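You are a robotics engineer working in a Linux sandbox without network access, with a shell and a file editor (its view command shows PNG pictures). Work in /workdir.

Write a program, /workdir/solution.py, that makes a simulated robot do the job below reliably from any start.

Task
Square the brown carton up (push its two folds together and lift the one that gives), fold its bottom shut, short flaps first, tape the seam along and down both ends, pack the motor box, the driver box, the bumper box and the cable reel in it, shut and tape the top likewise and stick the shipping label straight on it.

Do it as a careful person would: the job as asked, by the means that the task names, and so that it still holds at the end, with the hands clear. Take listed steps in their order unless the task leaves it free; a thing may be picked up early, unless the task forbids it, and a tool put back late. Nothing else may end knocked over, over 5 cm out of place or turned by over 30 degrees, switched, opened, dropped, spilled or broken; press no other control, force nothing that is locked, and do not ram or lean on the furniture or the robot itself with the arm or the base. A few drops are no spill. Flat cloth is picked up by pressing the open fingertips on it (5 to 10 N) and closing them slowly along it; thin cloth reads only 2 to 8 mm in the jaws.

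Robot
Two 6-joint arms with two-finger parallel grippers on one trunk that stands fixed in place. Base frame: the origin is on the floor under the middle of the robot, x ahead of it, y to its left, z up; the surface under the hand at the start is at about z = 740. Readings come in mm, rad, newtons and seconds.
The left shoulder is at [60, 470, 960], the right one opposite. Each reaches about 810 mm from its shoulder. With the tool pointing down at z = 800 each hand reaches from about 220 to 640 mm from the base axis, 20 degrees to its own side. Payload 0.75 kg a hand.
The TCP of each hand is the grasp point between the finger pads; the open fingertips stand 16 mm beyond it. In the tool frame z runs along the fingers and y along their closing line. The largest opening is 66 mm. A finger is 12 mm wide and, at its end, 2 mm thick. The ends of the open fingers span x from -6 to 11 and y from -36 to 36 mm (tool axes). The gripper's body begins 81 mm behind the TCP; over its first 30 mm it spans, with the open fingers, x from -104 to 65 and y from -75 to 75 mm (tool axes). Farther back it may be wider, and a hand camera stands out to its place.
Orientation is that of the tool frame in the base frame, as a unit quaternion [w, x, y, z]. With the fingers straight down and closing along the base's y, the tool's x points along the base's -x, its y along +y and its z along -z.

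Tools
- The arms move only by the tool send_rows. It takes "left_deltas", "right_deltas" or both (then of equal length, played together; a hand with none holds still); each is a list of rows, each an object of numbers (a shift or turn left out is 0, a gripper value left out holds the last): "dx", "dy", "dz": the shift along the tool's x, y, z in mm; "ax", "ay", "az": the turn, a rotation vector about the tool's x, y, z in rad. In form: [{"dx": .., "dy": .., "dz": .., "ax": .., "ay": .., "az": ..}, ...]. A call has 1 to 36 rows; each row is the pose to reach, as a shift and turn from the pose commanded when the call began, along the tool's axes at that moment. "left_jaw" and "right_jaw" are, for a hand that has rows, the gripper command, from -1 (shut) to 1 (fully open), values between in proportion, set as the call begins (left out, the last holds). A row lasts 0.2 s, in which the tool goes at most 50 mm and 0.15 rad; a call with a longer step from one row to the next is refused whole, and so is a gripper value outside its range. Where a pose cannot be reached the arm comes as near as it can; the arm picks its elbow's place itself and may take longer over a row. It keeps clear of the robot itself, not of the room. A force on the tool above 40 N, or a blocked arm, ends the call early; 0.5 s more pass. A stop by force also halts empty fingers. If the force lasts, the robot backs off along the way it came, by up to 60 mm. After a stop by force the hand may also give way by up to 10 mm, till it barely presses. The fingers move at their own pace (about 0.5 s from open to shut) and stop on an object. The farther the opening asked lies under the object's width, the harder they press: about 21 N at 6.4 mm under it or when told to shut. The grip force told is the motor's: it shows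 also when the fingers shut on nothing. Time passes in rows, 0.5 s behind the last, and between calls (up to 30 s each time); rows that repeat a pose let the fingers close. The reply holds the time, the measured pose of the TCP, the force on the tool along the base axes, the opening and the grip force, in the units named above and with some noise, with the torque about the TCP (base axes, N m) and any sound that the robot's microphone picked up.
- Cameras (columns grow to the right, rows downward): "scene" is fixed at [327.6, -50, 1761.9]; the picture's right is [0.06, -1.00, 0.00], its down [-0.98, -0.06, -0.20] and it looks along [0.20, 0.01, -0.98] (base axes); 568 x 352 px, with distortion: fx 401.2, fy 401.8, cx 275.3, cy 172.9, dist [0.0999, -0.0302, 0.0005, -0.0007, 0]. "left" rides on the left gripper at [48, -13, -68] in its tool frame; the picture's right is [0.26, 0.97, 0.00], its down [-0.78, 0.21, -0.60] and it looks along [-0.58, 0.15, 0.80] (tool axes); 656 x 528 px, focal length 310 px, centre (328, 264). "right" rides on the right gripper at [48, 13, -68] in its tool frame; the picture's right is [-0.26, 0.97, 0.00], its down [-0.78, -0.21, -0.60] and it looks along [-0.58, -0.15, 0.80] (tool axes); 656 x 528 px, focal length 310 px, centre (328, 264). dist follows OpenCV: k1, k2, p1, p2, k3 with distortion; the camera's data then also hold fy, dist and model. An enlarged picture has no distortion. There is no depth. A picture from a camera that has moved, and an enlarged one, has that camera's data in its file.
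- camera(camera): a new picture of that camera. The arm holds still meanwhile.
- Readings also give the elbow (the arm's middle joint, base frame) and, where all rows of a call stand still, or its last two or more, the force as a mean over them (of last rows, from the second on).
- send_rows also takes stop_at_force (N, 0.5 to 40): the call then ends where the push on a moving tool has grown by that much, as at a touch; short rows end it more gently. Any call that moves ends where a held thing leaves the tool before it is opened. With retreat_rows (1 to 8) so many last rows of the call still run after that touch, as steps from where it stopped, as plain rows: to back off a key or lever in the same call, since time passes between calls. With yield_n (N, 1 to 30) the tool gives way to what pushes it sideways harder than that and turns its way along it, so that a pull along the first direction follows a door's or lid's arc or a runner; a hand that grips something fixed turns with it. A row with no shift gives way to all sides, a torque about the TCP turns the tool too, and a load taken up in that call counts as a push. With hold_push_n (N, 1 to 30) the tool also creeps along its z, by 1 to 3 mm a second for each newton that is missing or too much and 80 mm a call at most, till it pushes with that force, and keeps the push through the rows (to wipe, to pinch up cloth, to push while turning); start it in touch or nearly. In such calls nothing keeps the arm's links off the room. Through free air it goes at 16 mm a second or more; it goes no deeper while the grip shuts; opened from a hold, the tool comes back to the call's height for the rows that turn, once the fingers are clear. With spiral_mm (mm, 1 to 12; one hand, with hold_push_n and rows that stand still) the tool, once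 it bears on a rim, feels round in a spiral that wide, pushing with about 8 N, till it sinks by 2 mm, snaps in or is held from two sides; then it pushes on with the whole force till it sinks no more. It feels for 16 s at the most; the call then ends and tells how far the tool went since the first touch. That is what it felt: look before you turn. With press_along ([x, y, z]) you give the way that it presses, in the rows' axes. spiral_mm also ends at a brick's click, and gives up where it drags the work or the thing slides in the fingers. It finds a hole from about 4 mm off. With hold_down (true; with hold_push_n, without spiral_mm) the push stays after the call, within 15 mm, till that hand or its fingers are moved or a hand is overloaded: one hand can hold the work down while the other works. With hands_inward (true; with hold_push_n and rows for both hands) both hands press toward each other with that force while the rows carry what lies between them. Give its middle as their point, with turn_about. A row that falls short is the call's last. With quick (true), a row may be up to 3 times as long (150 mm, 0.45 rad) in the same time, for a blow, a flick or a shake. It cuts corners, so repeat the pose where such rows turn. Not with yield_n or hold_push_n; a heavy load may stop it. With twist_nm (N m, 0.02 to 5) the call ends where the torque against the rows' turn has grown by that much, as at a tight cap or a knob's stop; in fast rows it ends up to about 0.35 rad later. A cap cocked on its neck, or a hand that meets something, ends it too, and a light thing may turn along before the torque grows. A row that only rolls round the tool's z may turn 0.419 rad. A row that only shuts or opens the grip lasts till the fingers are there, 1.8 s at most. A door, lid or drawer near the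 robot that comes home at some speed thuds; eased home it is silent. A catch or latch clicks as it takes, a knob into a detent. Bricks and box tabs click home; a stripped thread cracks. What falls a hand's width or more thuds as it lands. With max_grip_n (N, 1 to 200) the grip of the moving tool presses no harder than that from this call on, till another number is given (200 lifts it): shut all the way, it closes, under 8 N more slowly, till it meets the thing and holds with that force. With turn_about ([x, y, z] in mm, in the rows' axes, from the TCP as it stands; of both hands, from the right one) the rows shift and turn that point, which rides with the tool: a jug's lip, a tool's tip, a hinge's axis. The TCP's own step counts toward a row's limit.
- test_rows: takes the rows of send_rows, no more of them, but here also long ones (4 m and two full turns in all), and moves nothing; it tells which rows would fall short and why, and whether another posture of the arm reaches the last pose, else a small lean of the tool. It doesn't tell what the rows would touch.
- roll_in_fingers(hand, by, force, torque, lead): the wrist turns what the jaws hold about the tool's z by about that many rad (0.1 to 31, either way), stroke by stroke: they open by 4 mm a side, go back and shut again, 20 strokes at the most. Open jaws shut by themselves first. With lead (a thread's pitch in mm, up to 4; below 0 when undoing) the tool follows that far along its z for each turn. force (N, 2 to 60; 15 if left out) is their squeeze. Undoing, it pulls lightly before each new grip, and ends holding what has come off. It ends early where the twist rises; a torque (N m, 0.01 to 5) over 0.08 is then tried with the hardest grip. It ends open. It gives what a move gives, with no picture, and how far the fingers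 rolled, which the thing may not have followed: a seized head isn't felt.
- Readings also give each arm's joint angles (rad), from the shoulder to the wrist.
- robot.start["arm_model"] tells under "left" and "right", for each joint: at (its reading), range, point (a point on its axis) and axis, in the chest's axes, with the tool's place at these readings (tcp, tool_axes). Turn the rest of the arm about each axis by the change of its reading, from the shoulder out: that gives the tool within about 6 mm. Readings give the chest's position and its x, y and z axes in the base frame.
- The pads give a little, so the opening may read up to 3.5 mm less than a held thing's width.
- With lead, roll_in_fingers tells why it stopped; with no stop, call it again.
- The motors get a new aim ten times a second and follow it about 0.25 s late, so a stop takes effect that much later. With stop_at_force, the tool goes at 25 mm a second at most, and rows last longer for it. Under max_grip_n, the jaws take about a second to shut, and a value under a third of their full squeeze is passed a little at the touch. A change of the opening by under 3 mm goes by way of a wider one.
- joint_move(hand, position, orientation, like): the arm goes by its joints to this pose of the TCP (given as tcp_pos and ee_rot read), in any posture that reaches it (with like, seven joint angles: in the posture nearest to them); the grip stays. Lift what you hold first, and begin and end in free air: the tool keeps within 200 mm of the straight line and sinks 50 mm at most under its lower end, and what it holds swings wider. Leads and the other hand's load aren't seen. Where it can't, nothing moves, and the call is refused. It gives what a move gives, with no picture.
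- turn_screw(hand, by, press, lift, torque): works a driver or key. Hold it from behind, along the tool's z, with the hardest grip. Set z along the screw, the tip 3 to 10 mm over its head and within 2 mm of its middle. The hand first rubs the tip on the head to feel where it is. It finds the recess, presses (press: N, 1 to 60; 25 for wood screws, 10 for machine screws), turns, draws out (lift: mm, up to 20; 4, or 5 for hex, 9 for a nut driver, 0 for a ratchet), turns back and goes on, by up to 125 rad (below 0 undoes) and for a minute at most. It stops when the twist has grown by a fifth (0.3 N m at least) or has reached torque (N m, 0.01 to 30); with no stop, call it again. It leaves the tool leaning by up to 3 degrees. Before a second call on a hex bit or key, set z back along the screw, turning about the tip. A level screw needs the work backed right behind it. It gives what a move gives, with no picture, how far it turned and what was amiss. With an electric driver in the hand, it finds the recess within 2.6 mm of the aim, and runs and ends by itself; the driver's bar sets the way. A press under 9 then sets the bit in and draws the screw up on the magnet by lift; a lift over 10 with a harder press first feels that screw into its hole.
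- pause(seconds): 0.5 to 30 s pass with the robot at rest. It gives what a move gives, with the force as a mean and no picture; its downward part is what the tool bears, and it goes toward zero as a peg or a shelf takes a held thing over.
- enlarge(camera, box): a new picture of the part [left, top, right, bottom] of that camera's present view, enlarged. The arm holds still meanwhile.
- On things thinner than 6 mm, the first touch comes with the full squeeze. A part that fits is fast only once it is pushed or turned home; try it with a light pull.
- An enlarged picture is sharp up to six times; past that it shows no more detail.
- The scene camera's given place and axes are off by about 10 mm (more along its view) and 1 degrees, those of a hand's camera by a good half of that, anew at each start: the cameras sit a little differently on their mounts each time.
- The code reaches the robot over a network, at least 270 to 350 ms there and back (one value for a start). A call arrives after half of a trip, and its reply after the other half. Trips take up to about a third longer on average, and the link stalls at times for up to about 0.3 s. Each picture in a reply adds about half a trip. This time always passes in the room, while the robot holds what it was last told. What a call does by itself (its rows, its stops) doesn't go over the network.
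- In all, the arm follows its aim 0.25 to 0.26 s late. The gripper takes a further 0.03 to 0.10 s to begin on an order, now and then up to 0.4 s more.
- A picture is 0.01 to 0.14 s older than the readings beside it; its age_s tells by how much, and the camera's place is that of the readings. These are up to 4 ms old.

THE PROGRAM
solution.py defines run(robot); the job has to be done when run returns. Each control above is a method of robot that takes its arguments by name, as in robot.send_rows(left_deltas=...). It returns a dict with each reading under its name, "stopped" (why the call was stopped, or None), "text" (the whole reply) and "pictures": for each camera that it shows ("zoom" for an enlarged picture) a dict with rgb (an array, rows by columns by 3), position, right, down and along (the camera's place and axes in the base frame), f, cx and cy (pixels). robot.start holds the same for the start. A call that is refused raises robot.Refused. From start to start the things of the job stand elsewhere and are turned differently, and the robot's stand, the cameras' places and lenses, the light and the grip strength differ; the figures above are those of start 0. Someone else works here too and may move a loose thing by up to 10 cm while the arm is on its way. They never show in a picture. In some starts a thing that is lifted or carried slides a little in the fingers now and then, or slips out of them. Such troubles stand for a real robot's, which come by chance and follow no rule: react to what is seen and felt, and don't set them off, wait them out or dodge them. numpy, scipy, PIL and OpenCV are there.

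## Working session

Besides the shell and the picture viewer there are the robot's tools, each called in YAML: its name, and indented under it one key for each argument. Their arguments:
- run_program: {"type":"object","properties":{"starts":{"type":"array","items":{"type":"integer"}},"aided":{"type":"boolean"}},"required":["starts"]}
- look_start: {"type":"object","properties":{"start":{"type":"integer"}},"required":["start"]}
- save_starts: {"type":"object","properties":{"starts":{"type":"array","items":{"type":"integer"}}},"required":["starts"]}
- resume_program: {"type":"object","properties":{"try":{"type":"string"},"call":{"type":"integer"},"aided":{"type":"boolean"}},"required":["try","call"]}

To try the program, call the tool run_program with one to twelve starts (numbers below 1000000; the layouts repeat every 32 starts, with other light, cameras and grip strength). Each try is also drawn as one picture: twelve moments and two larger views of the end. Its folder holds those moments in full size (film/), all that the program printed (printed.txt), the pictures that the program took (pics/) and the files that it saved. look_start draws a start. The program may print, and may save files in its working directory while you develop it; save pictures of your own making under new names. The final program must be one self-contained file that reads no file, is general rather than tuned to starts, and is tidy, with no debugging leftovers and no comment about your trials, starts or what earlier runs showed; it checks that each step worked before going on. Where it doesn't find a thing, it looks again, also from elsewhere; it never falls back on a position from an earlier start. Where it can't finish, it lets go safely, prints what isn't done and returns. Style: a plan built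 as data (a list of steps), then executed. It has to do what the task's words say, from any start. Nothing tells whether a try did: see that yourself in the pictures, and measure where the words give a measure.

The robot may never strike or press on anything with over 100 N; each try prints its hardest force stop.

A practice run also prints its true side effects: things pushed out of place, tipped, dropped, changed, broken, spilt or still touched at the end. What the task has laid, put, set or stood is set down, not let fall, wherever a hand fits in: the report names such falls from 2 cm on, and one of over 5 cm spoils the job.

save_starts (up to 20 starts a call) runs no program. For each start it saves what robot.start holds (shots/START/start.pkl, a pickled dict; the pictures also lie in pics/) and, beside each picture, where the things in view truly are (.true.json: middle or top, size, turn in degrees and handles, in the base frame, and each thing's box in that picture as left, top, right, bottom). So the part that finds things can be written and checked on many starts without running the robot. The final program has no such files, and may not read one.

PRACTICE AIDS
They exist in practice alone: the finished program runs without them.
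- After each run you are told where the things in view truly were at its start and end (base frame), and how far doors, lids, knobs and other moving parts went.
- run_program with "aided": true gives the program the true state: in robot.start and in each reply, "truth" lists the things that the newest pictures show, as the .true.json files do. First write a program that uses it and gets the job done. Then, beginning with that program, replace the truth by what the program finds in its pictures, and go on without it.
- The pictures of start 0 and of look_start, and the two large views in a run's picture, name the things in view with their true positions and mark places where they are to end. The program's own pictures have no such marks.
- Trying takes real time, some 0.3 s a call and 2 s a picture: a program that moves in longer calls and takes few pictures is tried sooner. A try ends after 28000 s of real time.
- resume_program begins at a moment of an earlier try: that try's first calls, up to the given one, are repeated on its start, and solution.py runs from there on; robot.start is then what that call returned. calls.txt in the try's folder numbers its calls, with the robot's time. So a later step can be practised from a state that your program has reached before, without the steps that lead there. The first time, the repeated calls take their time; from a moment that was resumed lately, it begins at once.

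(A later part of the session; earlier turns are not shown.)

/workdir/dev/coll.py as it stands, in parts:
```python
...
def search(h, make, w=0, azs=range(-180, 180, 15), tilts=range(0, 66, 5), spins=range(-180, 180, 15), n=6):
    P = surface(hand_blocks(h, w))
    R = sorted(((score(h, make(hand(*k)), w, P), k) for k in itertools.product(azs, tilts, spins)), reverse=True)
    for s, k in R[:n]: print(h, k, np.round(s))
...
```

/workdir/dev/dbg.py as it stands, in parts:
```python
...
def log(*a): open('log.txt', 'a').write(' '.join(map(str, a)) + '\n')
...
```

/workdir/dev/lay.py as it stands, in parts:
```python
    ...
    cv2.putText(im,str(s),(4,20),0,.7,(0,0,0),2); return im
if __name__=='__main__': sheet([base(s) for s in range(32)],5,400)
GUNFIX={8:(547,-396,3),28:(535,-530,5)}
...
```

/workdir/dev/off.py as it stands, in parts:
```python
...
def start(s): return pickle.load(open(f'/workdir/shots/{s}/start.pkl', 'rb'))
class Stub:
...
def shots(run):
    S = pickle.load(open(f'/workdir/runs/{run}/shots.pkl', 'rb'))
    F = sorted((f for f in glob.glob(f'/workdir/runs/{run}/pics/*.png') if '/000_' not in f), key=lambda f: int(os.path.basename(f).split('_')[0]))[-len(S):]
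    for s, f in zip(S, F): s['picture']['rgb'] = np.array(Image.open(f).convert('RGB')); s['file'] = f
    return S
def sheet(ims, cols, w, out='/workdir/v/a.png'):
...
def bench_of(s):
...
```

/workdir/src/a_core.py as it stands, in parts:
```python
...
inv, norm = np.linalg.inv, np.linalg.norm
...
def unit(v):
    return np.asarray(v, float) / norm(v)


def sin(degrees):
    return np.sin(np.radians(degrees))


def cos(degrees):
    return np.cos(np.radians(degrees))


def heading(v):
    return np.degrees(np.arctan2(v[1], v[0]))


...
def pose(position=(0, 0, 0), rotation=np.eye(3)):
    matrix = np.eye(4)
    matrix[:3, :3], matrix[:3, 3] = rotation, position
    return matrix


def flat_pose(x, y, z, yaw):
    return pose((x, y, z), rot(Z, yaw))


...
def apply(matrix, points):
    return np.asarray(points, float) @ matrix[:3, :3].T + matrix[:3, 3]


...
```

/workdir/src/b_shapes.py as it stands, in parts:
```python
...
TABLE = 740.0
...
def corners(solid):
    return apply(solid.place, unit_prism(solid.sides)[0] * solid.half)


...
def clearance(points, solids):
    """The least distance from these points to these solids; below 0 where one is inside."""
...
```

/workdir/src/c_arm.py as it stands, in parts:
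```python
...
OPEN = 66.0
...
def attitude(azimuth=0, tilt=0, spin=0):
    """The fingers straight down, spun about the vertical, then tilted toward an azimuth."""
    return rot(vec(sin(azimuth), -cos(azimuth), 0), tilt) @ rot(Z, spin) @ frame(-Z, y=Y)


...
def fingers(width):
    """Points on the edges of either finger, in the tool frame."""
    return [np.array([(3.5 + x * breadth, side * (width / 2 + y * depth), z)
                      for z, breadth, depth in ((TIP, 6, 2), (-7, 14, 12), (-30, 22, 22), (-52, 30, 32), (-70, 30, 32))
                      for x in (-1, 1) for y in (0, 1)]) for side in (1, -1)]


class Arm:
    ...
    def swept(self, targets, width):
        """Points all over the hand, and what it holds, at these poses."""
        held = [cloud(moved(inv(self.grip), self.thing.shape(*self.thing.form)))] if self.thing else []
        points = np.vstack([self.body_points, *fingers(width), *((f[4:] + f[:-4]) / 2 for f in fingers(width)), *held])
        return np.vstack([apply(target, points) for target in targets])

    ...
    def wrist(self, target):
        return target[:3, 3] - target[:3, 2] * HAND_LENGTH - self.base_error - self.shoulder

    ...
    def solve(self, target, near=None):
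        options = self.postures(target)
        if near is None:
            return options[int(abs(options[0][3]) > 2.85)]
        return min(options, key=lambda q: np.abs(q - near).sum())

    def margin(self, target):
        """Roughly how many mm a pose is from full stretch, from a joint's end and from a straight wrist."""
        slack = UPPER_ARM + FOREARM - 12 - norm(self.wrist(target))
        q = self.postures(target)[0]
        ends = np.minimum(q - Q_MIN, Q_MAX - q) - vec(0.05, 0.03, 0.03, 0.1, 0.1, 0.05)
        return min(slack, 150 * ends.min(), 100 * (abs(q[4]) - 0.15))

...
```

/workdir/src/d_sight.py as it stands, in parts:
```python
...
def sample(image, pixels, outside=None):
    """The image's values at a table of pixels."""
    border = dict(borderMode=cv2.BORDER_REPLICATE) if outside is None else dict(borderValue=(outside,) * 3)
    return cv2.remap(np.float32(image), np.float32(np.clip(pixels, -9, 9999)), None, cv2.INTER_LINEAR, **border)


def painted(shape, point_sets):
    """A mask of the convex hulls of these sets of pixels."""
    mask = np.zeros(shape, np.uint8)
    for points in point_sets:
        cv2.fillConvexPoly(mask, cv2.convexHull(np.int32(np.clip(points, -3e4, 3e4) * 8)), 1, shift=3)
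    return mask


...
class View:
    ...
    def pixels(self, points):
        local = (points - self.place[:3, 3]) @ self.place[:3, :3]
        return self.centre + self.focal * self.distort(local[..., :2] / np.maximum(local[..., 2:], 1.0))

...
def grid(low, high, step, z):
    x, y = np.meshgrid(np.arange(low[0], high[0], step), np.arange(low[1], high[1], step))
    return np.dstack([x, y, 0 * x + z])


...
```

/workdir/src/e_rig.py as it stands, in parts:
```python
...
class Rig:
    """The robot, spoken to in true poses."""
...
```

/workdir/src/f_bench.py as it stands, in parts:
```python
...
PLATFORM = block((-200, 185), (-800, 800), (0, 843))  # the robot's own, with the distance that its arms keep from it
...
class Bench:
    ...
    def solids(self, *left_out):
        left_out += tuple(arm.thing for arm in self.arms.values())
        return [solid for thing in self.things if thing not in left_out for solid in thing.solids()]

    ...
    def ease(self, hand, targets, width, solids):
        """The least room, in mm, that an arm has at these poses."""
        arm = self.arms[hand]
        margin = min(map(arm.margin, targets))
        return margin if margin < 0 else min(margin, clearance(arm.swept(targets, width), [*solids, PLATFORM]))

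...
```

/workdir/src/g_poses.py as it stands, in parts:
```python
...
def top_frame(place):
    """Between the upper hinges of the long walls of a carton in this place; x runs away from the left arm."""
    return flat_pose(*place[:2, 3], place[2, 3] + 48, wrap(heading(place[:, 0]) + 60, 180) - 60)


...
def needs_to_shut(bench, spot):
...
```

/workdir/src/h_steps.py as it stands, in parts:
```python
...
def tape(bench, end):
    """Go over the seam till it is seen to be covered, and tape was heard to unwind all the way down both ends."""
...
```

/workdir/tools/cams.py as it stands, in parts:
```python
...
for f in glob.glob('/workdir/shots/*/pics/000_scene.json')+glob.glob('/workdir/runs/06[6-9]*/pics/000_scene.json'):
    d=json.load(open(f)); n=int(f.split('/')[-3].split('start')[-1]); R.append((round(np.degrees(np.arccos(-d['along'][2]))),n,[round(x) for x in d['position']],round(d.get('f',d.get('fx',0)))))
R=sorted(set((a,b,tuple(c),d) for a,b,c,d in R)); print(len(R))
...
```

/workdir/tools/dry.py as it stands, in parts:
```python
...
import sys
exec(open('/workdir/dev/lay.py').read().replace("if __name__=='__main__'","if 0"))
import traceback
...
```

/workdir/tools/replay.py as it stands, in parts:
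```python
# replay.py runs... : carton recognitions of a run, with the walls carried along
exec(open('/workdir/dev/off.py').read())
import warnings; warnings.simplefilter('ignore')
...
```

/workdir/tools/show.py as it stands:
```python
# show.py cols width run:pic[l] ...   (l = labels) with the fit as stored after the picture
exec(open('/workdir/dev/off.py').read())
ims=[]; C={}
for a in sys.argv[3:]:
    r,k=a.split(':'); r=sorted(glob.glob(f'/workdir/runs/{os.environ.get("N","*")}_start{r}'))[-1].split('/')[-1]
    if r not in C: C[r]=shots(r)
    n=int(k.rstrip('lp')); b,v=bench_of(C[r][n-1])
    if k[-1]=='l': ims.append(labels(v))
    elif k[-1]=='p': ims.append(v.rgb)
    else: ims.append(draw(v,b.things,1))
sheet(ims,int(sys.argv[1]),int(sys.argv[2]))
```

View /workdir/v/a.png

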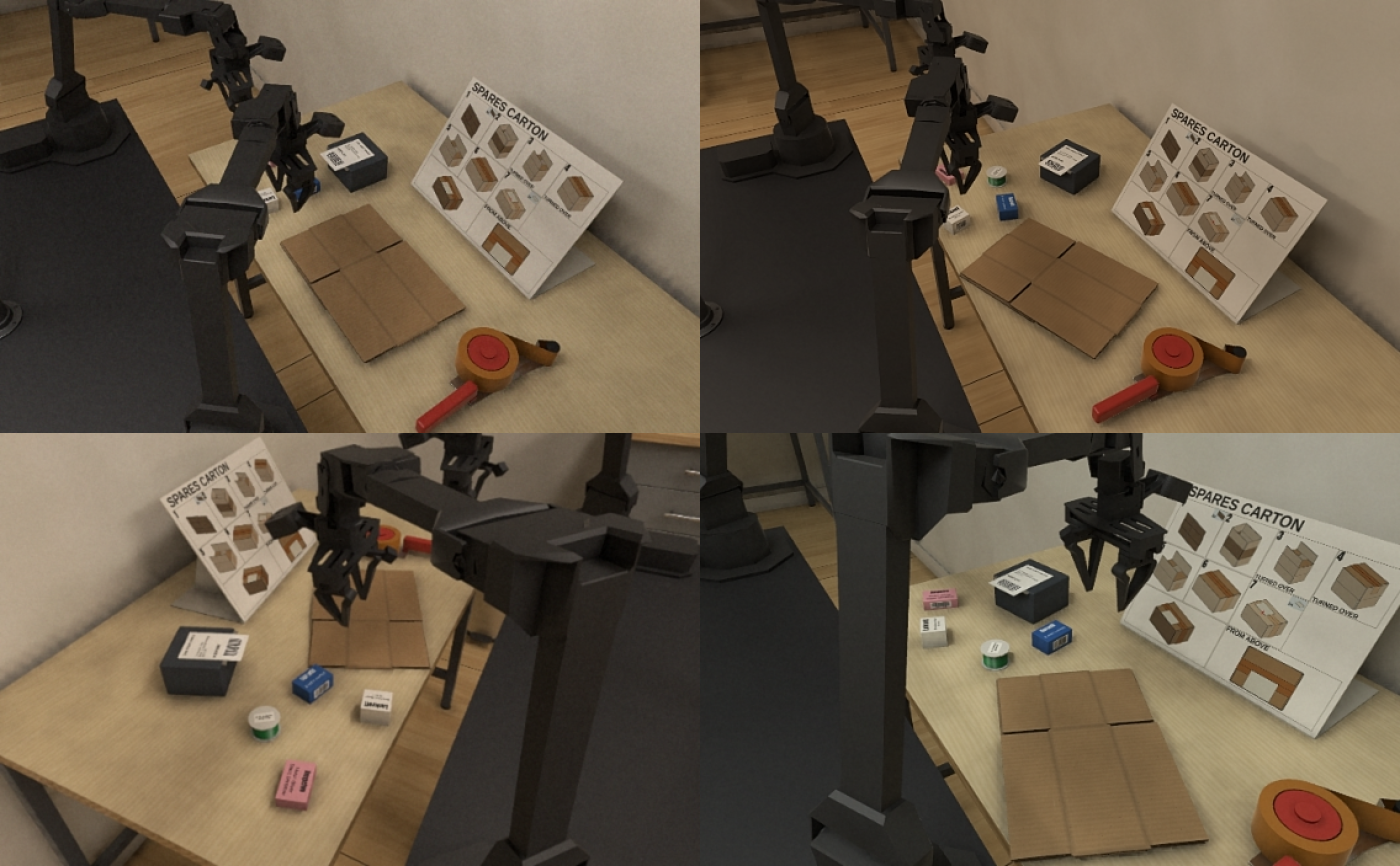

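```bash
cd /workdir && cat tools/tp.py | head -40; N=068 T=0 M=75 python3 tools/tp.py 9 10 48 | cut -c1-150
```

```text
# tp.py from to starts... : compact log, lags in the carton's frame
import sys,glob,os,re,numpy as np
a,b=map(int,sys.argv[1:3]); M=int(os.environ.get('M',99))
for s in sys.argv[3:]:
    R=sorted(glob.glob(f'/workdir/runs/{os.environ.get("N","*")}_start{s}'))[-1]; h=0; k=-1; out='--'+s; fn=''
    for l in open(R+'/log.txt'):
        if l.startswith('=='): k=int(l.split()[1])
        m=re.search(r'SEEN.* h(-?\d+)',l)
        if m: h=(int(m[1])+60)%180-60 if int(m[1])>60 else int(m[1]); h=h-180*(h>30)
        if not a<=k<b or 'PIC' in l: continue
        if l.startswith('=='): out+=f'\n={k} c{l.split()[-2]}'; fn=''
        elif 'HEARD' in l: out+=' '+'R'*l.count('rip')+''.join(w for w in ('snap','thud') if w in l)
        elif l.startswith('  ['):
            f=re.search(r'\] (\S+):',l)[1]
            if f in ('withdraw','find_folded','find_square'): continue
            if f!=fn: out+=f' <{f[:9]}>'; fn=f
            c,n=np.cos(np.radians(h)),np.sin(np.radians(h)); out+=' |'
            for hand,e in re.findall(r'\|(\w) \S+ e(\[.*?\])',l):
                e=eval(e); e=(c*e[0]+n*e[1],-n*e[0]+c*e[1],e[2])
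                if max(map(abs,e))>float(os.environ.get('T',4.5)): out+=hand+','.join(f'{round(x)}' for x in e)
        else: out+='\n '+re.sub(r'brown carton |z\[.*?\] |scene |SEEN |deg| (?=\[)','',l.strip()).replace('-99','?').replace(',0,0,0,0]',']')[:110]
    print('\n'.join(out.split('\n')[:M]))
--48
=9 c149
 0.86 [456,-110,864] h-38[88,90,52,89,53] ERR[5.6,-2.5,0.0] 0.7 true[88,89,52,?,?,0,2,?,?] <lay_tape> |l0,-4,4r1,2,-5
 0.93 [456,-110,864] h-39[88,90,52,89,53] ERR[5.3,-2.3,-0.0] 0.7 true[88,89,52,90,52,?,?,0,?] |l0,-2,2 |l-2,-1,1 |l-3,-1,4
 0.95 [456,-109,864] h-38[88,90,90,90,90] ERR[4.9,-2.4,-0.0] 0.3 true[88,90,90,90,90,?,2,0,?]
 HOLD[0.0,0.8,-0.4] 0.4 tape gun[586,-298,1045] ERR[0.7,-1.8,0.8] yaw 2 tilt 90 |l-2,-1,3r0,-1,-3 R |l-2,-1,3r0,-2,-4 R |l-3,-1,3r1,-1,-9 |l-2,-1,3r1,
 0.60 [456,-109,864] h-38[88,90,87,90,91] ERR[4.4,-3.3,0.0] 0.0 true[88,90,90,?,?,0,0,?,?] |l1,-4,3r3,2,-1
 0.68 [456,-108,864] h-38[88,90,87,90,91] ERR[4.6,-2.9,-0.0] 0.2 true[88,90,90,90,90,?,?,0,?] |l-2,-5,0 |l-6,-1,-12 |l-5,-5,3
 0.63 [460,-106,864] h-40[88,90,90,90,90] ERR[4.9,-2.6,-0.0] 0.4 true[88,90,90,90,90,?,3,0,?]
 HOLD[-1.3,1.9,-0.1] 0.2 tape gun[587,-295,1048] ERR[0.2,-0.9,0.5] yaw 0 tilt 91 |l-6,-8,3r2,1,-3 R |l-6,-7,3r1,-1,-4 RR |l-6,-8,3r-4,-4,0 |l-6,-6,4r1
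 FAILED the roller has left its way snap <put_gun_b> |r2,-2,-1 |r2,-2,-1 |r1,0,0 |r-1,0,-2 |r-3,-1,1
=9 c208
 0.62 [463,-104,864] h-40[88,90,88,90,91]
 0.64 [463,-104,864] h-40[88,90,88,90,91]
 TEXT 211 shift:1472 right hand out of reach, approached as far as the arm can: row 19 (row 19: joint 2 at its  <shift> |l-163,383,176r-5,1,26
 FAILED it found no way there; nothing moved
=9 c218
 0.63 [463,-104,864] h-40[88,90,90,90,90]
 0.64 [463,-104,864] h-40[88,90,90,90,90]
 TEXT 221 shift:1472 right hand out of reach, approached as far as the arm can: row 19 (row 19: joint 2 at its  <shift> |l-164,384,176r-2,1,16
 FAILED it found no way there; nothing moved
=9 c228
 0.64 [463,-104,864] h-40[88,90,89,90,90]
 0.63 [463,-104,864] h-40[88,90,89,90,90]
 TEXT 231 shift:1472 right hand out of reach, approached as far as the arm can: row 19 (row 19: joint 2 at its  <shift> |l-164,384,178r-2,0,11
 FAILED it found no way there; nothing moved
=9 c238
 0.60 [463,-104,864] h-40[88,90,89,90,89]
 0.60 [463,-104,864] h-40[88,90,89,90,89]
 TEXT 241 shift:1472 right hand out of reach, approached as far as the arm can: row 19 (row 19: joint 2 at its  <shift> |l-164,386,178r-4,2,16
 FAILED it found no way there; nothing moved
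```

```bash
cd /workdir && cat > tools/tape.py <<'E'
# tape.py run : strokes of each pass (right lag along,across,up in carton frame; R = rip)
import sys,glob,re,numpy as np
for R in sorted(glob.glob(f'/workdir/runs/{sys.argv[1]}_start*')):
    if sys.argv[2:] and R.split('start')[-1] not in sys.argv[2:]: continue
    on=False; out=''
    for l in open(R+'/log.txt'):
        m=re.search(r'SEEN.* h(-?\d+)',l)
        if m: h=(int(m[1])+60)%180-60; err=re.search(r'ERR (\S+)|$',l)[1]
        if l.startswith('=='): k=int(l.split()[1]); on=False
        if 'HOLD' in l and 'gun' in l and k in (9,20): on=True; n=0; out+=f'\n{R.split("start")[-1]}.{k}'
        elif on and 'HEARD' in l: out+=' '+'R'*l.count('rip')+'S'*l.count('snap')
        elif on and l.startswith('  ['):
            e=re.search(r'\|r \S+ e(\[.*?\])',l); n+=1
            if not e or 'lay_tape' not in l: on=False; continue
            e=eval(e[1]); c,s=np.cos(np.radians(h)),np.sin(np.radians(h)); out+=('' if out[-1] in 'RS' else ' ')+'%d,%d,%d|'%tuple(np.round((c*e[0]+s*e[1],-s*e[0]+c*e[1],e[2])))
        elif 'FAILED' in l and k in (9,20): out+=' FAIL '+l[7:30].strip(); on=False
    if out: print(out[1:].replace('| ','|'))
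E
python3 tools/tape.py 068
```

```text
39.9 1,1,0|-4,-2,-3|RR-10,-2,3|1,0,1|R-2,0,0|RR-1,-2,0|
39.20 2,-1,-3|R-6,-1,-1|RR-9,-1,-4|0,0,0|R-4,0,-1|RR0,-1,-1|
41.9 -1,0,-1|R-1,-1,-4|R-4,-2,4|1,0,-1|R-2,1,1|RR0,-1,-1|
41.9 0,1,-1|R-3,0,-2|RR-5,-3,2|1,1,-1|R-2,0,3|RR0,-1,0|R
41.20 -2,0,-4|R-3,-1,-2|RR-5,-2,-2|1,0,-2|R-3,1,1|RR0,0,0|
44.9 0,0,8|R1,-4,-3|RR1,-2,-4|1,0,-1|R-2,2,1|RR-1,0,0|
44.20 0,0,-3|R-1,-3,0|RR-2,-3,-2|0,0,-1|R-3,0,1|RR0,1,1|
46.9 -1,1,3|R1,-2,-7|R-5,-6,7|-1,2,-2|R-4,2,-2|RR-2,-1,-2|
46.9 1,1,0|R-3,-2,-14|FAIL the roller has left its
46.9 0,1,-2|
46.9 0,-1,7|R-1,-1,-3|RR-2,-1,-3|R1,-1,-1|R0,-1,-2|RR-2,0,-3|
46.20 1,-1,-6|R-1,-2,-1|RR-2,-2,-2|1,0,-1|R-3,0,-2|RR-3,-2,-2|
47.9 0,0,-2|R-1,-1,-8|RR-7,-2,14|2,1,-2|R-1,0,-1|RR-1,-2,-2|
47.20 0,-1,-6|R-2,-1,-1|RR-3,-1,3|0,0,-1|R-2,0,0|RR-1,-1,-2|
48.9 0,-1,-3|R0,-2,-4|R1,-1,-9|1,1,-1|R-3,2,-2|RR-3,0,-2|
48.9 2,1,-3|R1,-1,-4|RR-4,-4,0|1,1,-1|R-1,1,-1|RR-1,0,-3|FAIL the roller has left its FAIL it found no way there; FAIL it found no way there; FAIL it found no way there; FAIL it found no way there;
51.9 1,-3,3|R0,-4,-3|RR-3,-2,2|1,1,-2|R-3,0,0|RR-1,0,1|
51.20 -1,0,-3|R-2,-2,-1|RR-7,-1,0|0,0,-1|R-3,1,1|RR-1,0,2|
85.9 0,2,-2|R0,-2,-4|RR-3,-7,0|1,0,-1|R-3,1,0|RR-1,0,-1|
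```

```bash
cd /workdir && sed -i "s/if not e or 'lay_tape' not in l: on=False; continue/if 'lay_tape' not in l: on=False; continue\n            if not e: continue/" tools/tape.py; python3 tools/tape.py 068 | cut -d'|' -f1,7-14; grep -B6 "FAILED the roller" runs/068_start48/log.txt | cut -c1-170
```

```text
39.9 1,1,0|R6,-2,0|RR9,-2,0|R0,0,0|R9,-2,1|R8,-2,0|R7,-2,-1|0,-2,0|S-1,-1,2
39.20 2,-1,-3|R9,-1,0|RR8,1,-1|0,-1,-1|R9,-1,1|R9,-3,-5|RRS11,-1,0|0,-3,-3|S-1,0,1
41.9 -1,0,-1|R8,-2,0|RR10,0,0|R1,0,-2|R3,-3,1|R3,-3,-2|R4,-3,-2|1,0,-1|S-1,0,1
41.9 0,1,-1|R R8,-3,0|RR9,-1,-2|0,0,-3|R1,-3,4|R2,-3,-2|R2,-3,-1|3,-1,-1|S-2,1,0
41.20 -2,0,-4|R9,-1,1|RR10,1,-1|R0,-1,-3|R2,-3,1|R1,-5,-3|R3,-4,-2|RS2,0,-2|S-1,0,2
44.9 0,0,8|R7,-2,1|RR7,-1,1|1,0,-1|R3,-1,1|R3,-4,0|R3,-3,-2|0,-1,0|S-1,1,1
44.20 0,0,-3|R8,-1,1|RR10,1,0|R0,-1,-2|R0,-2,2|R0,-4,0|R1,-5,-2|RS0,-2,-3|S0,1,0
46.9 -1,1,3|R7,-1,-2|RR7,-1,-2|-1,0,-2|R4,-4,2|R4,-4,-2|R4,-4,-1|1,-2,0|S1,-1,4
46.9 1,1,0
46.9 0,1,-2
46.9 0,-1,7|R8,-2,-2|RR8,-1,-2|0,-1,-2|R3,-2,2|R4,-2,-2|R4,-3,-3|0,-1,0|S-1,1,0
46.20 1,-1,-6|R10,-1,-2|RR7,-2,-2|-1,-1,-3|R5,-3,2|R5,-4,-1|R6,-3,-2|RS-3,-1,-2|S0,0,2
47.9 0,0,-2|R8,-3,-2|RR9,-1,-2|R0,1,1|R2,-3,0|R2,-5,-2|R3,-4,-3|0,-2,0|S-1,1,0
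47.20 0,-1,-6|R7,-1,-1|RR7,-1,-2|0,-1,-1|R2,-3,2|R3,-5,-5|R4,-3,-1|0,-2,-1|S1,1,2
48.9 0,-1,-3|R8,-1,-2|RR7,-1,-2|-1,0,-1|R3,-2,2|R4,-2,-2|R4,-3,-2|0,0,0|S-2,1,1
48.9 2,1,-3|R7,-2,-4|RR6,-1,-3|0,1,1|R38,6,8|FAIL the roller has left its FAIL it found no way there; FAIL it found no way there; FAIL it found no way there; FAIL it found no way there;
51.9 1,-3,3|R9,-2,2|RR9,0,2|-1,-1,0|R8,-1,2|R9,-1,-2|R9,-1,-2|-2,-2,-1|S0,0,5
51.20 -1,0,-3|R9,0,2|RR7,1,2|-1,-2,-2|R5,-3,0|R7,-2,-2|RRS7,-2,-1|-2,-3,-1|S0,1,2
85.9 0,2,-2|R7,-2,-1|RR8,-1,-1|0,-1,-2|R4,-2,1|R4,-2,-2|R5,-3,-1|1,-1,-2|S-1,0,2
  [195 t=492] lay_tape:1615 |l [476,-32,930] e[0.5,0.1,5.4] F[4,-4,17] w20 |r [443,-64,1108] e[4.4,-5.9,-3.5] F[6,5,4] w22
   HEARD 196 rip, rip
  [196 t=496] lay_tape:1615 |l [476,-32,932] e[0.5,0.1,6.6] F[4,-3,18] w20 |r [371,0,1104] e[4.1,-4.6,-3.1] F[-1,-6,-1] w22
  [197 t=502] lay_tape:1615 |l [475,-32,931] e[0.1,0.1,6.3] F[-3,2,16] w20 |r [264,92,1029] e[0.4,0.6,0.9] F[0,-1,-3] w22
   HEARD 198 rip
  [198 t=504] lay_tape:1615 |l [473,-32,931] e[-2.0,0.5,6.2] F[1,-1,18] w20 |r [301,65,1036] e[32.9,-19.2,8.2] F[1,7,-4] w22
FAILED the roller has left its way
```

```bash
cd /workdir && cat > tools/walls.py <<'E'
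# walls.py runs... : best rectified view of each end wall after bottom / top taping
exec(open('/workdir/dev/off.py').read())
ims=[]
for r in sys.argv[1:]:
    S=shots(r); M=pickle.load(open(f'/workdir/runs/{r}/marks.pkl','rb')); n={k:pickle.loads(v)['n'] for k,v in M.items()}
    for lo,hi in ((10,11.5),(12,20),(21,99)):
        for side in (1,-1):
            best=(0,np.zeros((220,200,3),np.uint8),0)
            for k,s in enumerate(S):
                if lo not in n or not n[lo]-2<s['n']<=(n.get(11,0)+1 if hi==11.5 else n.get(hi,1e9)): continue
                d=pickle.loads(s['state']); top=top_frame(d['things']['brown carton'][0]); eye=apply(inv(top),s['picture']['position'])-(side*114,0,-40)
                a=side*eye[0]/norm(eye)
                if a<.03: continue
                b,v=bench_of(s); y,z=np.meshgrid(np.linspace(-50,50,200),np.linspace(6,-104,220)); P=apply(top,np.dstack([0*y+side*114,y,z])); px=v.pixels(P)
                q=norm(px[0,100]-px[-1,100])*(1-sample(v.hidden,px,1).mean())**6
                if q>best[0]: best=(q,np.uint8(np.clip(sample(v.rgb,px,0)*1.6,0,255)),k+1)
            im=best[1].copy(); cv2.putText(im,f'{r[9:]} {lo} {"far" if side>0 else "near"} {best[2]}',(2,12),0,.42,(255,255,255))
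            for zz in range(0,-101,-20): cv2.line(im,(0,12-2*zz),(10,12-2*zz),(0,255,0))
            ims.append(im)
sheet(ims,12,130)
E
python3 tools/walls.py 068_start{39,41,44,46,47,51,85}
```

```text
(no output)
```

View /workdir/v/a.png

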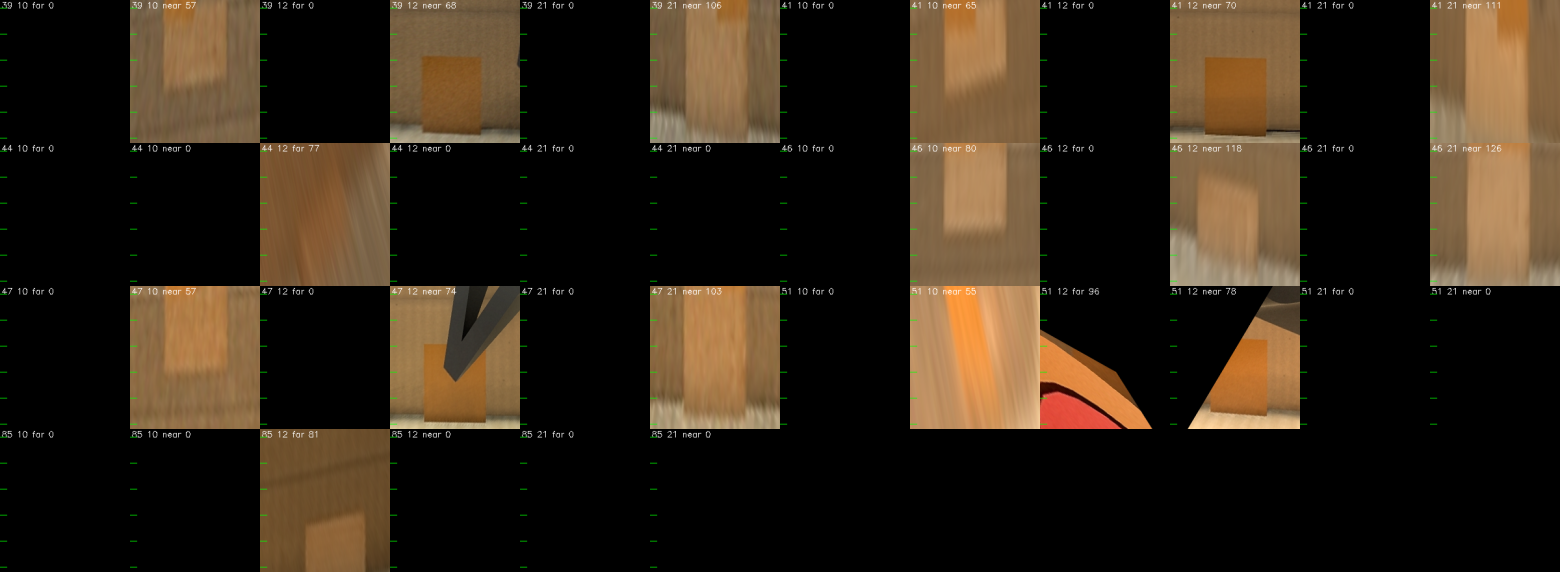

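```bash
cd /workdir && grep -A22 "FAILED the roller" runs/068_start48/log.txt | cut -c1-250; cat > /tmp/a.py <<'E'
exec(open('/workdir/dev/off.py').read())
np.set_printoptions(precision=2)
for s in pickle.load(open('/workdir/runs/068_start48/shots.pkl','rb')):
    if 200<s['n']<225: d=pickle.loads(s['state']); print(s['n'],s['reading']['right_joint angles'],d['arms']['right']['q_goal'],d['arms']['right']['weight'],d['bench']['spots']['shut'][:3,3],heading(d['bench']['spots']['shut'][:,0]))
E
python3 /tmp/a.py
```

```text
FAILED the roller has left its way
   HEARD 199 snap
  [199 t=506] withdraw:1774 |l [473,-32,931] e[-2.5,0.7,6.1] F[-1,1,18] w45
  [200 t=508] withdraw:1775 |l [478,-18,965] e[0.4,-0.1,1.9] F[0,-1,-3] w45 |r [248,83,1064] e[-1.9,-0.4,3.8] F[0,1,-7] w22
  [201 t=514] withdraw:1781 |l [251,580,1081] e[0.9,-0.1,0.7] F[4,1,2] w45
  [203 t=526] put_gun_back:1650 |r [504,-551,905] e[-0.1,-2.9,-1.1] F[0,0,-2] w22
  [204 t=528] put_gun_back:1651 |r [503,-551,875] e[-0.4,-2.9,-1.0] F[0,0,-2] w22
  [205 t=532] put_gun_back:1653 |r [452,-547,768] e[0.9,-0.8,0.5] F[0,0,6] w22
  [206 t=534] put_gun_back:1655 |r [450,-546,765] e[-0.6,0.3,-2.3] F[1,0,2] w66
  [207 t=536] put_gun_back:1656 |r [428,-544,845] e[-2.7,1.1,0.8] F[5,-1,-2] w66
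  [208 t=542] withdraw:1781 |r [248,-581,1081] e[-1.7,-0.9,1.2] F[0,1,-3] w66
== 9 tape the bottom call 208 t=542
   PIC 62 n=209 scene find_folded:1497
   SEEN scene 0.62 brown carton [463,-104,864] h-40 [88,90,88,90,91,0,0,0,0]
   PIC 63 n=210 scene find_square:1424
   SEEN scene 0.64 brown carton [463,-104,864] h-40 [88,90,88,90,91,0,0,0,0]
   TEXT 211 shift:1472 right hand out of reach, approached as far as the arm can: row 19 (row 19: joint 2 at its end (1 is at the shoulder); short by 26.0 mm and 0.017 rad)
  [211 t=550] shift:1472 |l [466,387,1037] e[121.3,398.7,176.2] F[-3,2,-1] w0 |r [578,-196,889] e[-2.8,3.8,26.4] F[-2,1,2] w0
FAILED it found no way there; nothing moved
  [213 t=554] withdraw:1774 |l [341,-10,856] e[-3.6,1.6,-5.1] F[-1,4,2] w25
  [214 t=556] withdraw:1774 |r [579,-196,892] e[-1.7,3.7,29.7] F[-4,0,4] w25
  [215 t=557] withdraw:1775 |l [328,-5,898] e[0.3,0.9,1.5] F[3,-7,-3] w25 |r [580,-215,924] e[-7.5,0.8,27.6] F[0,0,-4] w25
  [216 t=565] withdraw:1781 |l [249,578,1080] e[-1.2,-2.3,-0.1] F[3,1,2] w25
209 [-0.497, -0.48, 0.0, 1.962, -0.077, 1.634, -0.548] [-0.49 -0.47  1.96 -0.07  1.63 -0.54] 0 [ 444. -116.  740.] -42.0
210 [-0.497, -0.48, 0.0, 1.962, -0.077, 1.634, -0.548] [-0.49 -0.47  1.96 -0.07  1.63 -0.54] 0 [ 444. -116.  740.] -42.0
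219 [-0.492, -0.476, 0.0, 1.962, -0.08, 1.634, -0.539] [-0.49 -0.47  1.96 -0.07  1.63 -0.54] 0 [ 444. -116.  740.] -42.0
220 [-0.492, -0.476, 0.0, 1.962, -0.08, 1.634, -0.539] [-0.49 -0.47  1.96 -0.07  1.63 -0.54] 0 [ 444. -116.  740.] -42.0
```

```bash
cd /workdir && cat > /tmp/a.py <<'E'
exec(open('/workdir/dev/lay.py').read().replace("if __name__=='__main__'","if 0"))
b=bench_of(16); sp=flat_pose(444,-116,TABLE,-42)
def m(poses): return min(b.ease(h,[t],w,[]) for h,t,w in poses)
for dx,dy,dt in ((0,0,0),(20,0,0),(-20,0,0),(0,20,0),(0,-20,0),(0,40,0),(0,-40,0),(40,0,0),(-40,0,0),(0,0,7),(0,0,-7)):
    s=sp@flat_pose(dx,dy,0,dt); n=needs_to_shut(b,s)
    print((dx,dy,dt),' '.join(f'{i}{h[0]}:{b.arms[h].margin(t):.0f}/{clearance(b.arms[h].swept([t],w),[PLATFORM]):.0f}' for i,(h,t,w) in enumerate(n.poses) if b.ease(h,[t],w,[])<8))
np.set_printoptions(precision=2,suppress=True)
for i,(h,t,w) in enumerate(needs_to_shut(b,sp).poses):
    if b.ease(h,[t],w,[])<8: print(i,h,b.arms[h].solve(t),norm(b.arms[h].wrist(t)).round())
E
python3 /tmp/a.py
```

```text
(0, 0, 0) 
(20, 0, 0) 1r:3/342 5l:-3/258 18l:5/234
(-20, 0, 0) 2l:70/-1
(0, 20, 0) 1r:-0/341 10r:7/427
(0, -20, 0) 2l:63/-1
(0, 40, 0) 1r:-24/354 3r:5/339 10r:-7/439
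(0, -40, 0) 0l:63/1 2l:58/-4
(40, 0, 0) 1r:-12/357 5l:-23/271 10r:-4/441 18l:-15/249
(-40, 0, 0) 0l:68/-2 2l:71/-7
(0, 0, 7) 1r:-24/348 2l:55/8 3r:1/336 10r:-13/437 23r:7/409
(0, 0, -7) 5l:-8/261 11r:-4/88 18l:-0/236 24r:3/14
```

```bash
cd /workdir && N=068 T=3 python3 tools/tp.py 22 25 39 41 44 46 47 51 | grep -v "^ [01]\.[0-9]* \[" | cut -c1-200; N=068 T=3 M=12 python3 tools/tp.py 17 18 39 | cut -c1-200; A=""; for s in 39 41 44 46 47 51; do n=$(grep PIC runs/068_start$s/log.txt | tail -1 | awk '{print $2}'); A="$A $s:$((n-1))p $s:${n}p"; done; N=068 python3 tools/show.py 4 390 $A
```

```text
--39
=22 c372 <take_labe> |
 0.92 label feeder[587,176,816] ERR[-6.3,1.0,0.5] yaw 0 tilt 0 |l-1,-1,-4 |l-2,1,-5 |l1,2,4 |l-1,2,-3
=23 c378
=24 c389 <look_over> |l0,0,-3
 1.00 shipping label[408,-136,840] ERR[-5.7,1.3,0.5] yaw 0 tilt 0
--41
=22 c389 <take_labe> |
 0.98 label feeder[562,125,816] ERR[-5.4,0.5,0.5] yaw 0 tilt 0 | | |l4,0,10 |
=23 c395
=24 c406 <look_over> |
 1.00 shipping label[424,-137,840] ERR[-4.2,-0.1,0.5] yaw -0 tilt 0
--44
=22 c369 <take_labe> |
 0.97 label feeder[633,102,816] ERR[3.0,2.9,0.5] yaw 0 tilt 0 | | |l6,2,10 |l-1,4,-1
=23 c375
=24 c386 <look_over> |l0,-1,-4
 1.00 shipping label[425,-137,840] ERR[3.9,3.6,0.5] yaw 0 tilt 0
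--46
=22 c441 <take_labe> |
 1.00 label feeder[596,50,816] ERR[-3.7,0.3,0.5] yaw 0 tilt 0 |l1,0,-3 |l2,7,-1 |l4,7,9 |
=23 c447
=24 c458 <look_over> |
 1.00 shipping label[427,-141,840] ERR[-2.6,-0.2,0.5] yaw 0 tilt 0
--47
=22 c352 <take_labe> |
 1.00 label feeder[509,151,816] ERR[-10.4,0.4,0.5] yaw 0 tilt 0 |l1,3,-2 | |l3,4,9 |
=23 c358
=24 c369 <look_over> |
 1.00 shipping label[423,-134,840] ERR[-8.7,0.1,0.5] yaw 0 tilt 0
--51
=22 c344 <take_labe> |
 0.97 label feeder[570,182,816] ERR[2.4,-4.0,0.5] yaw -0 tilt 0 |l0,2,-4 |l0,0,-4 | |l0,2,-4
=23 c350
=24 c361 <look_over> |l5,0,-2
 1.00 shipping label[427,-136,840] ERR[2.9,-2.7,0.5] yaw -0 tilt 0
--39
=17 c283
 0.82 [431,-107,790] h-45[87,90,89,90,88,90,0,0,0] <fold_shor> |
 0.86 [431,-107,790] h-45[87,90,89,90,88,90,0,0,0] ERR[-5.7,1.2,0.0] 0.0 true[88,?,90,90,90,90,0,0,1] | |r-4,-1,1 |r-4,-2,-1 |r-3,-1,0
 STOPPED 291 fold_short_flap:1514 stopped in row 4 (right hand): the held thing left the tool; the commanded po |r5,-1,0 |r1,-1,9 |r2,-3,8 |r4,-2,7
 0.77 [430,-111,790] h-46[87,90,89,90,88,90,0,58,0]
 FAILED the short flap does not stay down
=17 c303
 0.80 [430,-111,790] h-46[87,90,89,90,88,90,0,58,0] <fold_shor> |
 0.81 [429,-111,790] h-46[87,90,89,90,88,90,0,58,0] ERR[-5.3,1.3,0.0] 0.2 true[88,?,90,90,90,89,0,90,1] | |r1,-3,-8 |r0,-5,-7 |
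 STOPPED 311 fold_short_flap:1514 stopped in row 4 (right hand): the held thing left the tool; the commanded po |r6,-1,0 |r2,-2,8 |r3,-3,6 |r2,-1,8
 0.89 [429,-115,790] h-47[87,90,89,90,88,90,0,90,0]
```

View /workdir/v/a.png

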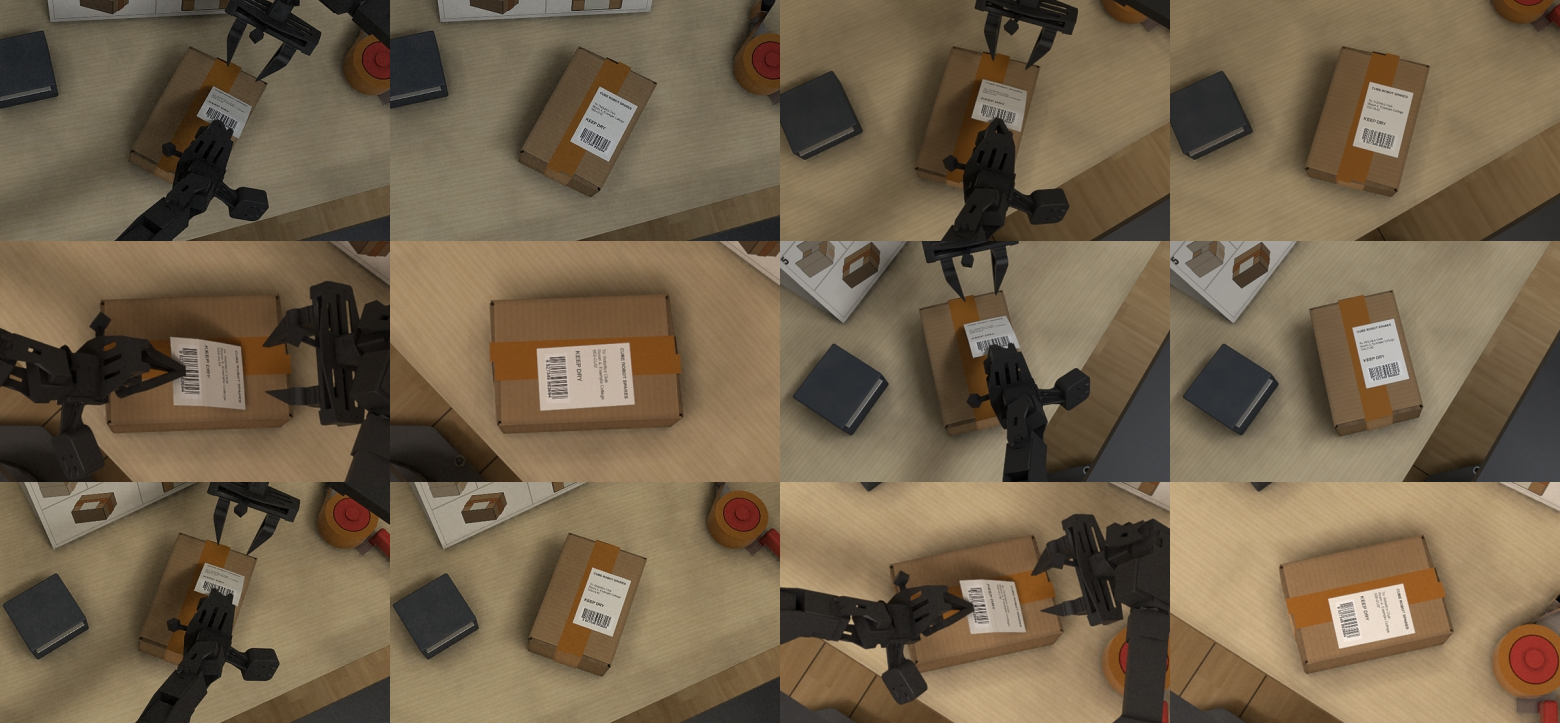

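```bash
cd /workdir && grep -H "HOLD" runs/06[678]_start*/log.txt | grep -v gun | python3 -c "
import sys,re
L=list(sys.stdin); print(len(L))
for l in L:
    d=eval(re.search(r'HOLD (\S+)',l)[1]); a=float(re.search(r'(\S+)deg',l)[1]); e=re.search(r'ERR (\S+)',l)
    if max(map(abs,d))>5 or a>5 or a==0: print(l[5:16],l[26:130].strip())
"; cat > /tmp/a.py <<'E'
exec(open('/workdir/dev/off.py').read())
for s in (124,118,150,158,100,96,171,17,36,162,166,8):
    st=start(s) if os.path.exists(f'shots/{s}') else None
    rig=Rig(Stub(st)) if st else bench_of(shots(glob.glob(f'runs/06*_start{s}')[-1][5:])[0])[0].rig
    v=rig.scene; px=v.pixels(grid((280,-660),(700,380),20,TABLE+30)); o=f'{s} out {sample(np.zeros(v.shape),px,1).mean():.2f}'
    for a in rig.arms.values():
        r=[]
        for az in (30,90,120,150,170):
            for R in (220,340):
                t=pose(a.shoulder+(R*cos(az),R*sin(az)*a.side,120),attitude(spin=(az-30)*a.side))
                P=[corners(x) for x in a.solids(a.solve(t))]+[apply(t,f) for f in fingers(OPEN)]
                r.append(round(100*sample(painted(v.shape,map(v.pixels,P)),px,0).mean()))
        if max(r): o+=f' {a.name} {r}'
    print(o)
E
python3 /tmp/a.py
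```

```text
98
066_start37 HOLD [-2.8,0.7,-5.1] 2.3deg cable reel [302,176,812] ERR [1.9,-3.5,0.5] yaw 27 tilt 3
068_start47 HOLD [-5.7,-0.4,3.8] 1.7deg bumper box [306,282,802] ERR [-7.6,-0.3,-0.6] yaw 0 tilt 1
068_start70 HOLD [-0.8,-0.3,5.4] 0.3deg bumper box [585,205,800] ERR [-6.5,-2.4,-0.5] yaw -0 tilt 0
068_start85 HOLD [0.0,-1.2,6.7] 2.8deg motor box [432,34,941] ERR [2.1,-0.2,0.5] yaw 0 tilt 13
068_start85 HOLD [-3.7,-0.3,3.4] 7.2deg bumper box [398,16,949] ERR [1.2,-1.2,1.9] yaw -1 tilt 14
124 out 0.06 right [27, 31, 0, 0, 0, 0, 1, 0, 2, 0]
118 out 0.11 right [34, 38, 0, 0, 0, 0, 1, 0, 2, 0]
150 out 0.00 left [94, 81, 0, 0, 0, 0, 7, 0, 12, 0]
158 out 0.09 right [22, 4, 70, 91, 1, 0, 8, 0, 12, 0]
100 out 0.17
96 out 0.00 right [25, 20, 32, 44, 5, 3, 11, 2, 13, 1]
171 out 0.03 right [3, 2, 0, 0, 0, 0, 0, 0, 0, 0]
17 out 0.03
36 out 0.01
162 out 0.00 right [5, 3, 0, 0, 0, 0, 1, 0, 1, 0]
166 out 0.00 right [7, 5, 0, 0, 0, 0, 0, 0, 1, 0]
8 out 0.25
```

```bash
cd /workdir && cat > /tmp/a.py <<'E'
exec(open('/workdir/dev/off.py').read())
R=[]
for r in (39,41,44,46,47,51,85):
    r=f'068_start{r}'; S=shots(r); M=pickle.load(open(f'/workdir/runs/{r}/marks.pkl','rb')); n={k:pickle.loads(v)['n'] for k,v in M.items()}
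    for k,s in enumerate(S):
        st='b' if n[10]-2<s['n']<=n[11]+1 else 't' if s['n']>n.get(21,1e9)-2 and s['n']<n.get(22,0) else 'w' if n[12]<s['n']<n[16] else None
        if not st: continue
        d=pickle.loads(s['state']); top=top_frame(d['things']['brown carton'][0]); v=None
        for c,N in ([((60,0,2),Z)] if st!='w' else [])+[((sd*114,0,-30 if st!='w' else -70),sd*X) for sd in (1,-1)]:
            e=unit(apply(inv(top),s['picture']['position'])-c)
            if e@N<.1: continue
            if v is None: b,v=bench_of(s)
            px=v.pixels(apply(top,[[np.add(c,(0,y,0)) for y in (-12,12,-36,36)]]))
            if sample(v.hidden,px,1).max()>0: continue
            t=sample(v.tones,px)[0]; R.append((np.degrees(np.arcsin(e@N)),*(t[:2].mean(0)-t[2:].mean(0))))
R=np.array(sorted(R)); np.set_printoptions(precision=2)
for lo in range(5,90,5):
    m=R[(R[:,0]>=lo)&(R[:,0]<lo+5)]
    if len(m): print(lo,len(m),np.median(m[:,1:],0),np.percentile(m[:,1]-m[:,2],[0,50,100]))
E
python3 /tmp/a.py
```

```text
5 15 [ 0.05 -0.04  0.21] [0.01 0.11 0.13]
10 6 [ 0.07 -0.09  0.19] [0.07 0.15 0.2 ]
30 1 [ 0.16 -0.27 -0.03] [0.43 0.43 0.43]
40 1 [ 0.17 -0.33 -0.07] [0.5 0.5 0.5]
50 1 [ 0.18 -0.42 -0.08] [0.6 0.6 0.6]
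65 9 [ 0.22 -0.52 -0.18] [0.66 0.73 0.77]
70 7 [ 0.21 -0.57 -0.16] [0.75 0.78 0.82]
75 4 [ 0.22 -0.56 -0.17] [0.75 0.78 0.81]
```

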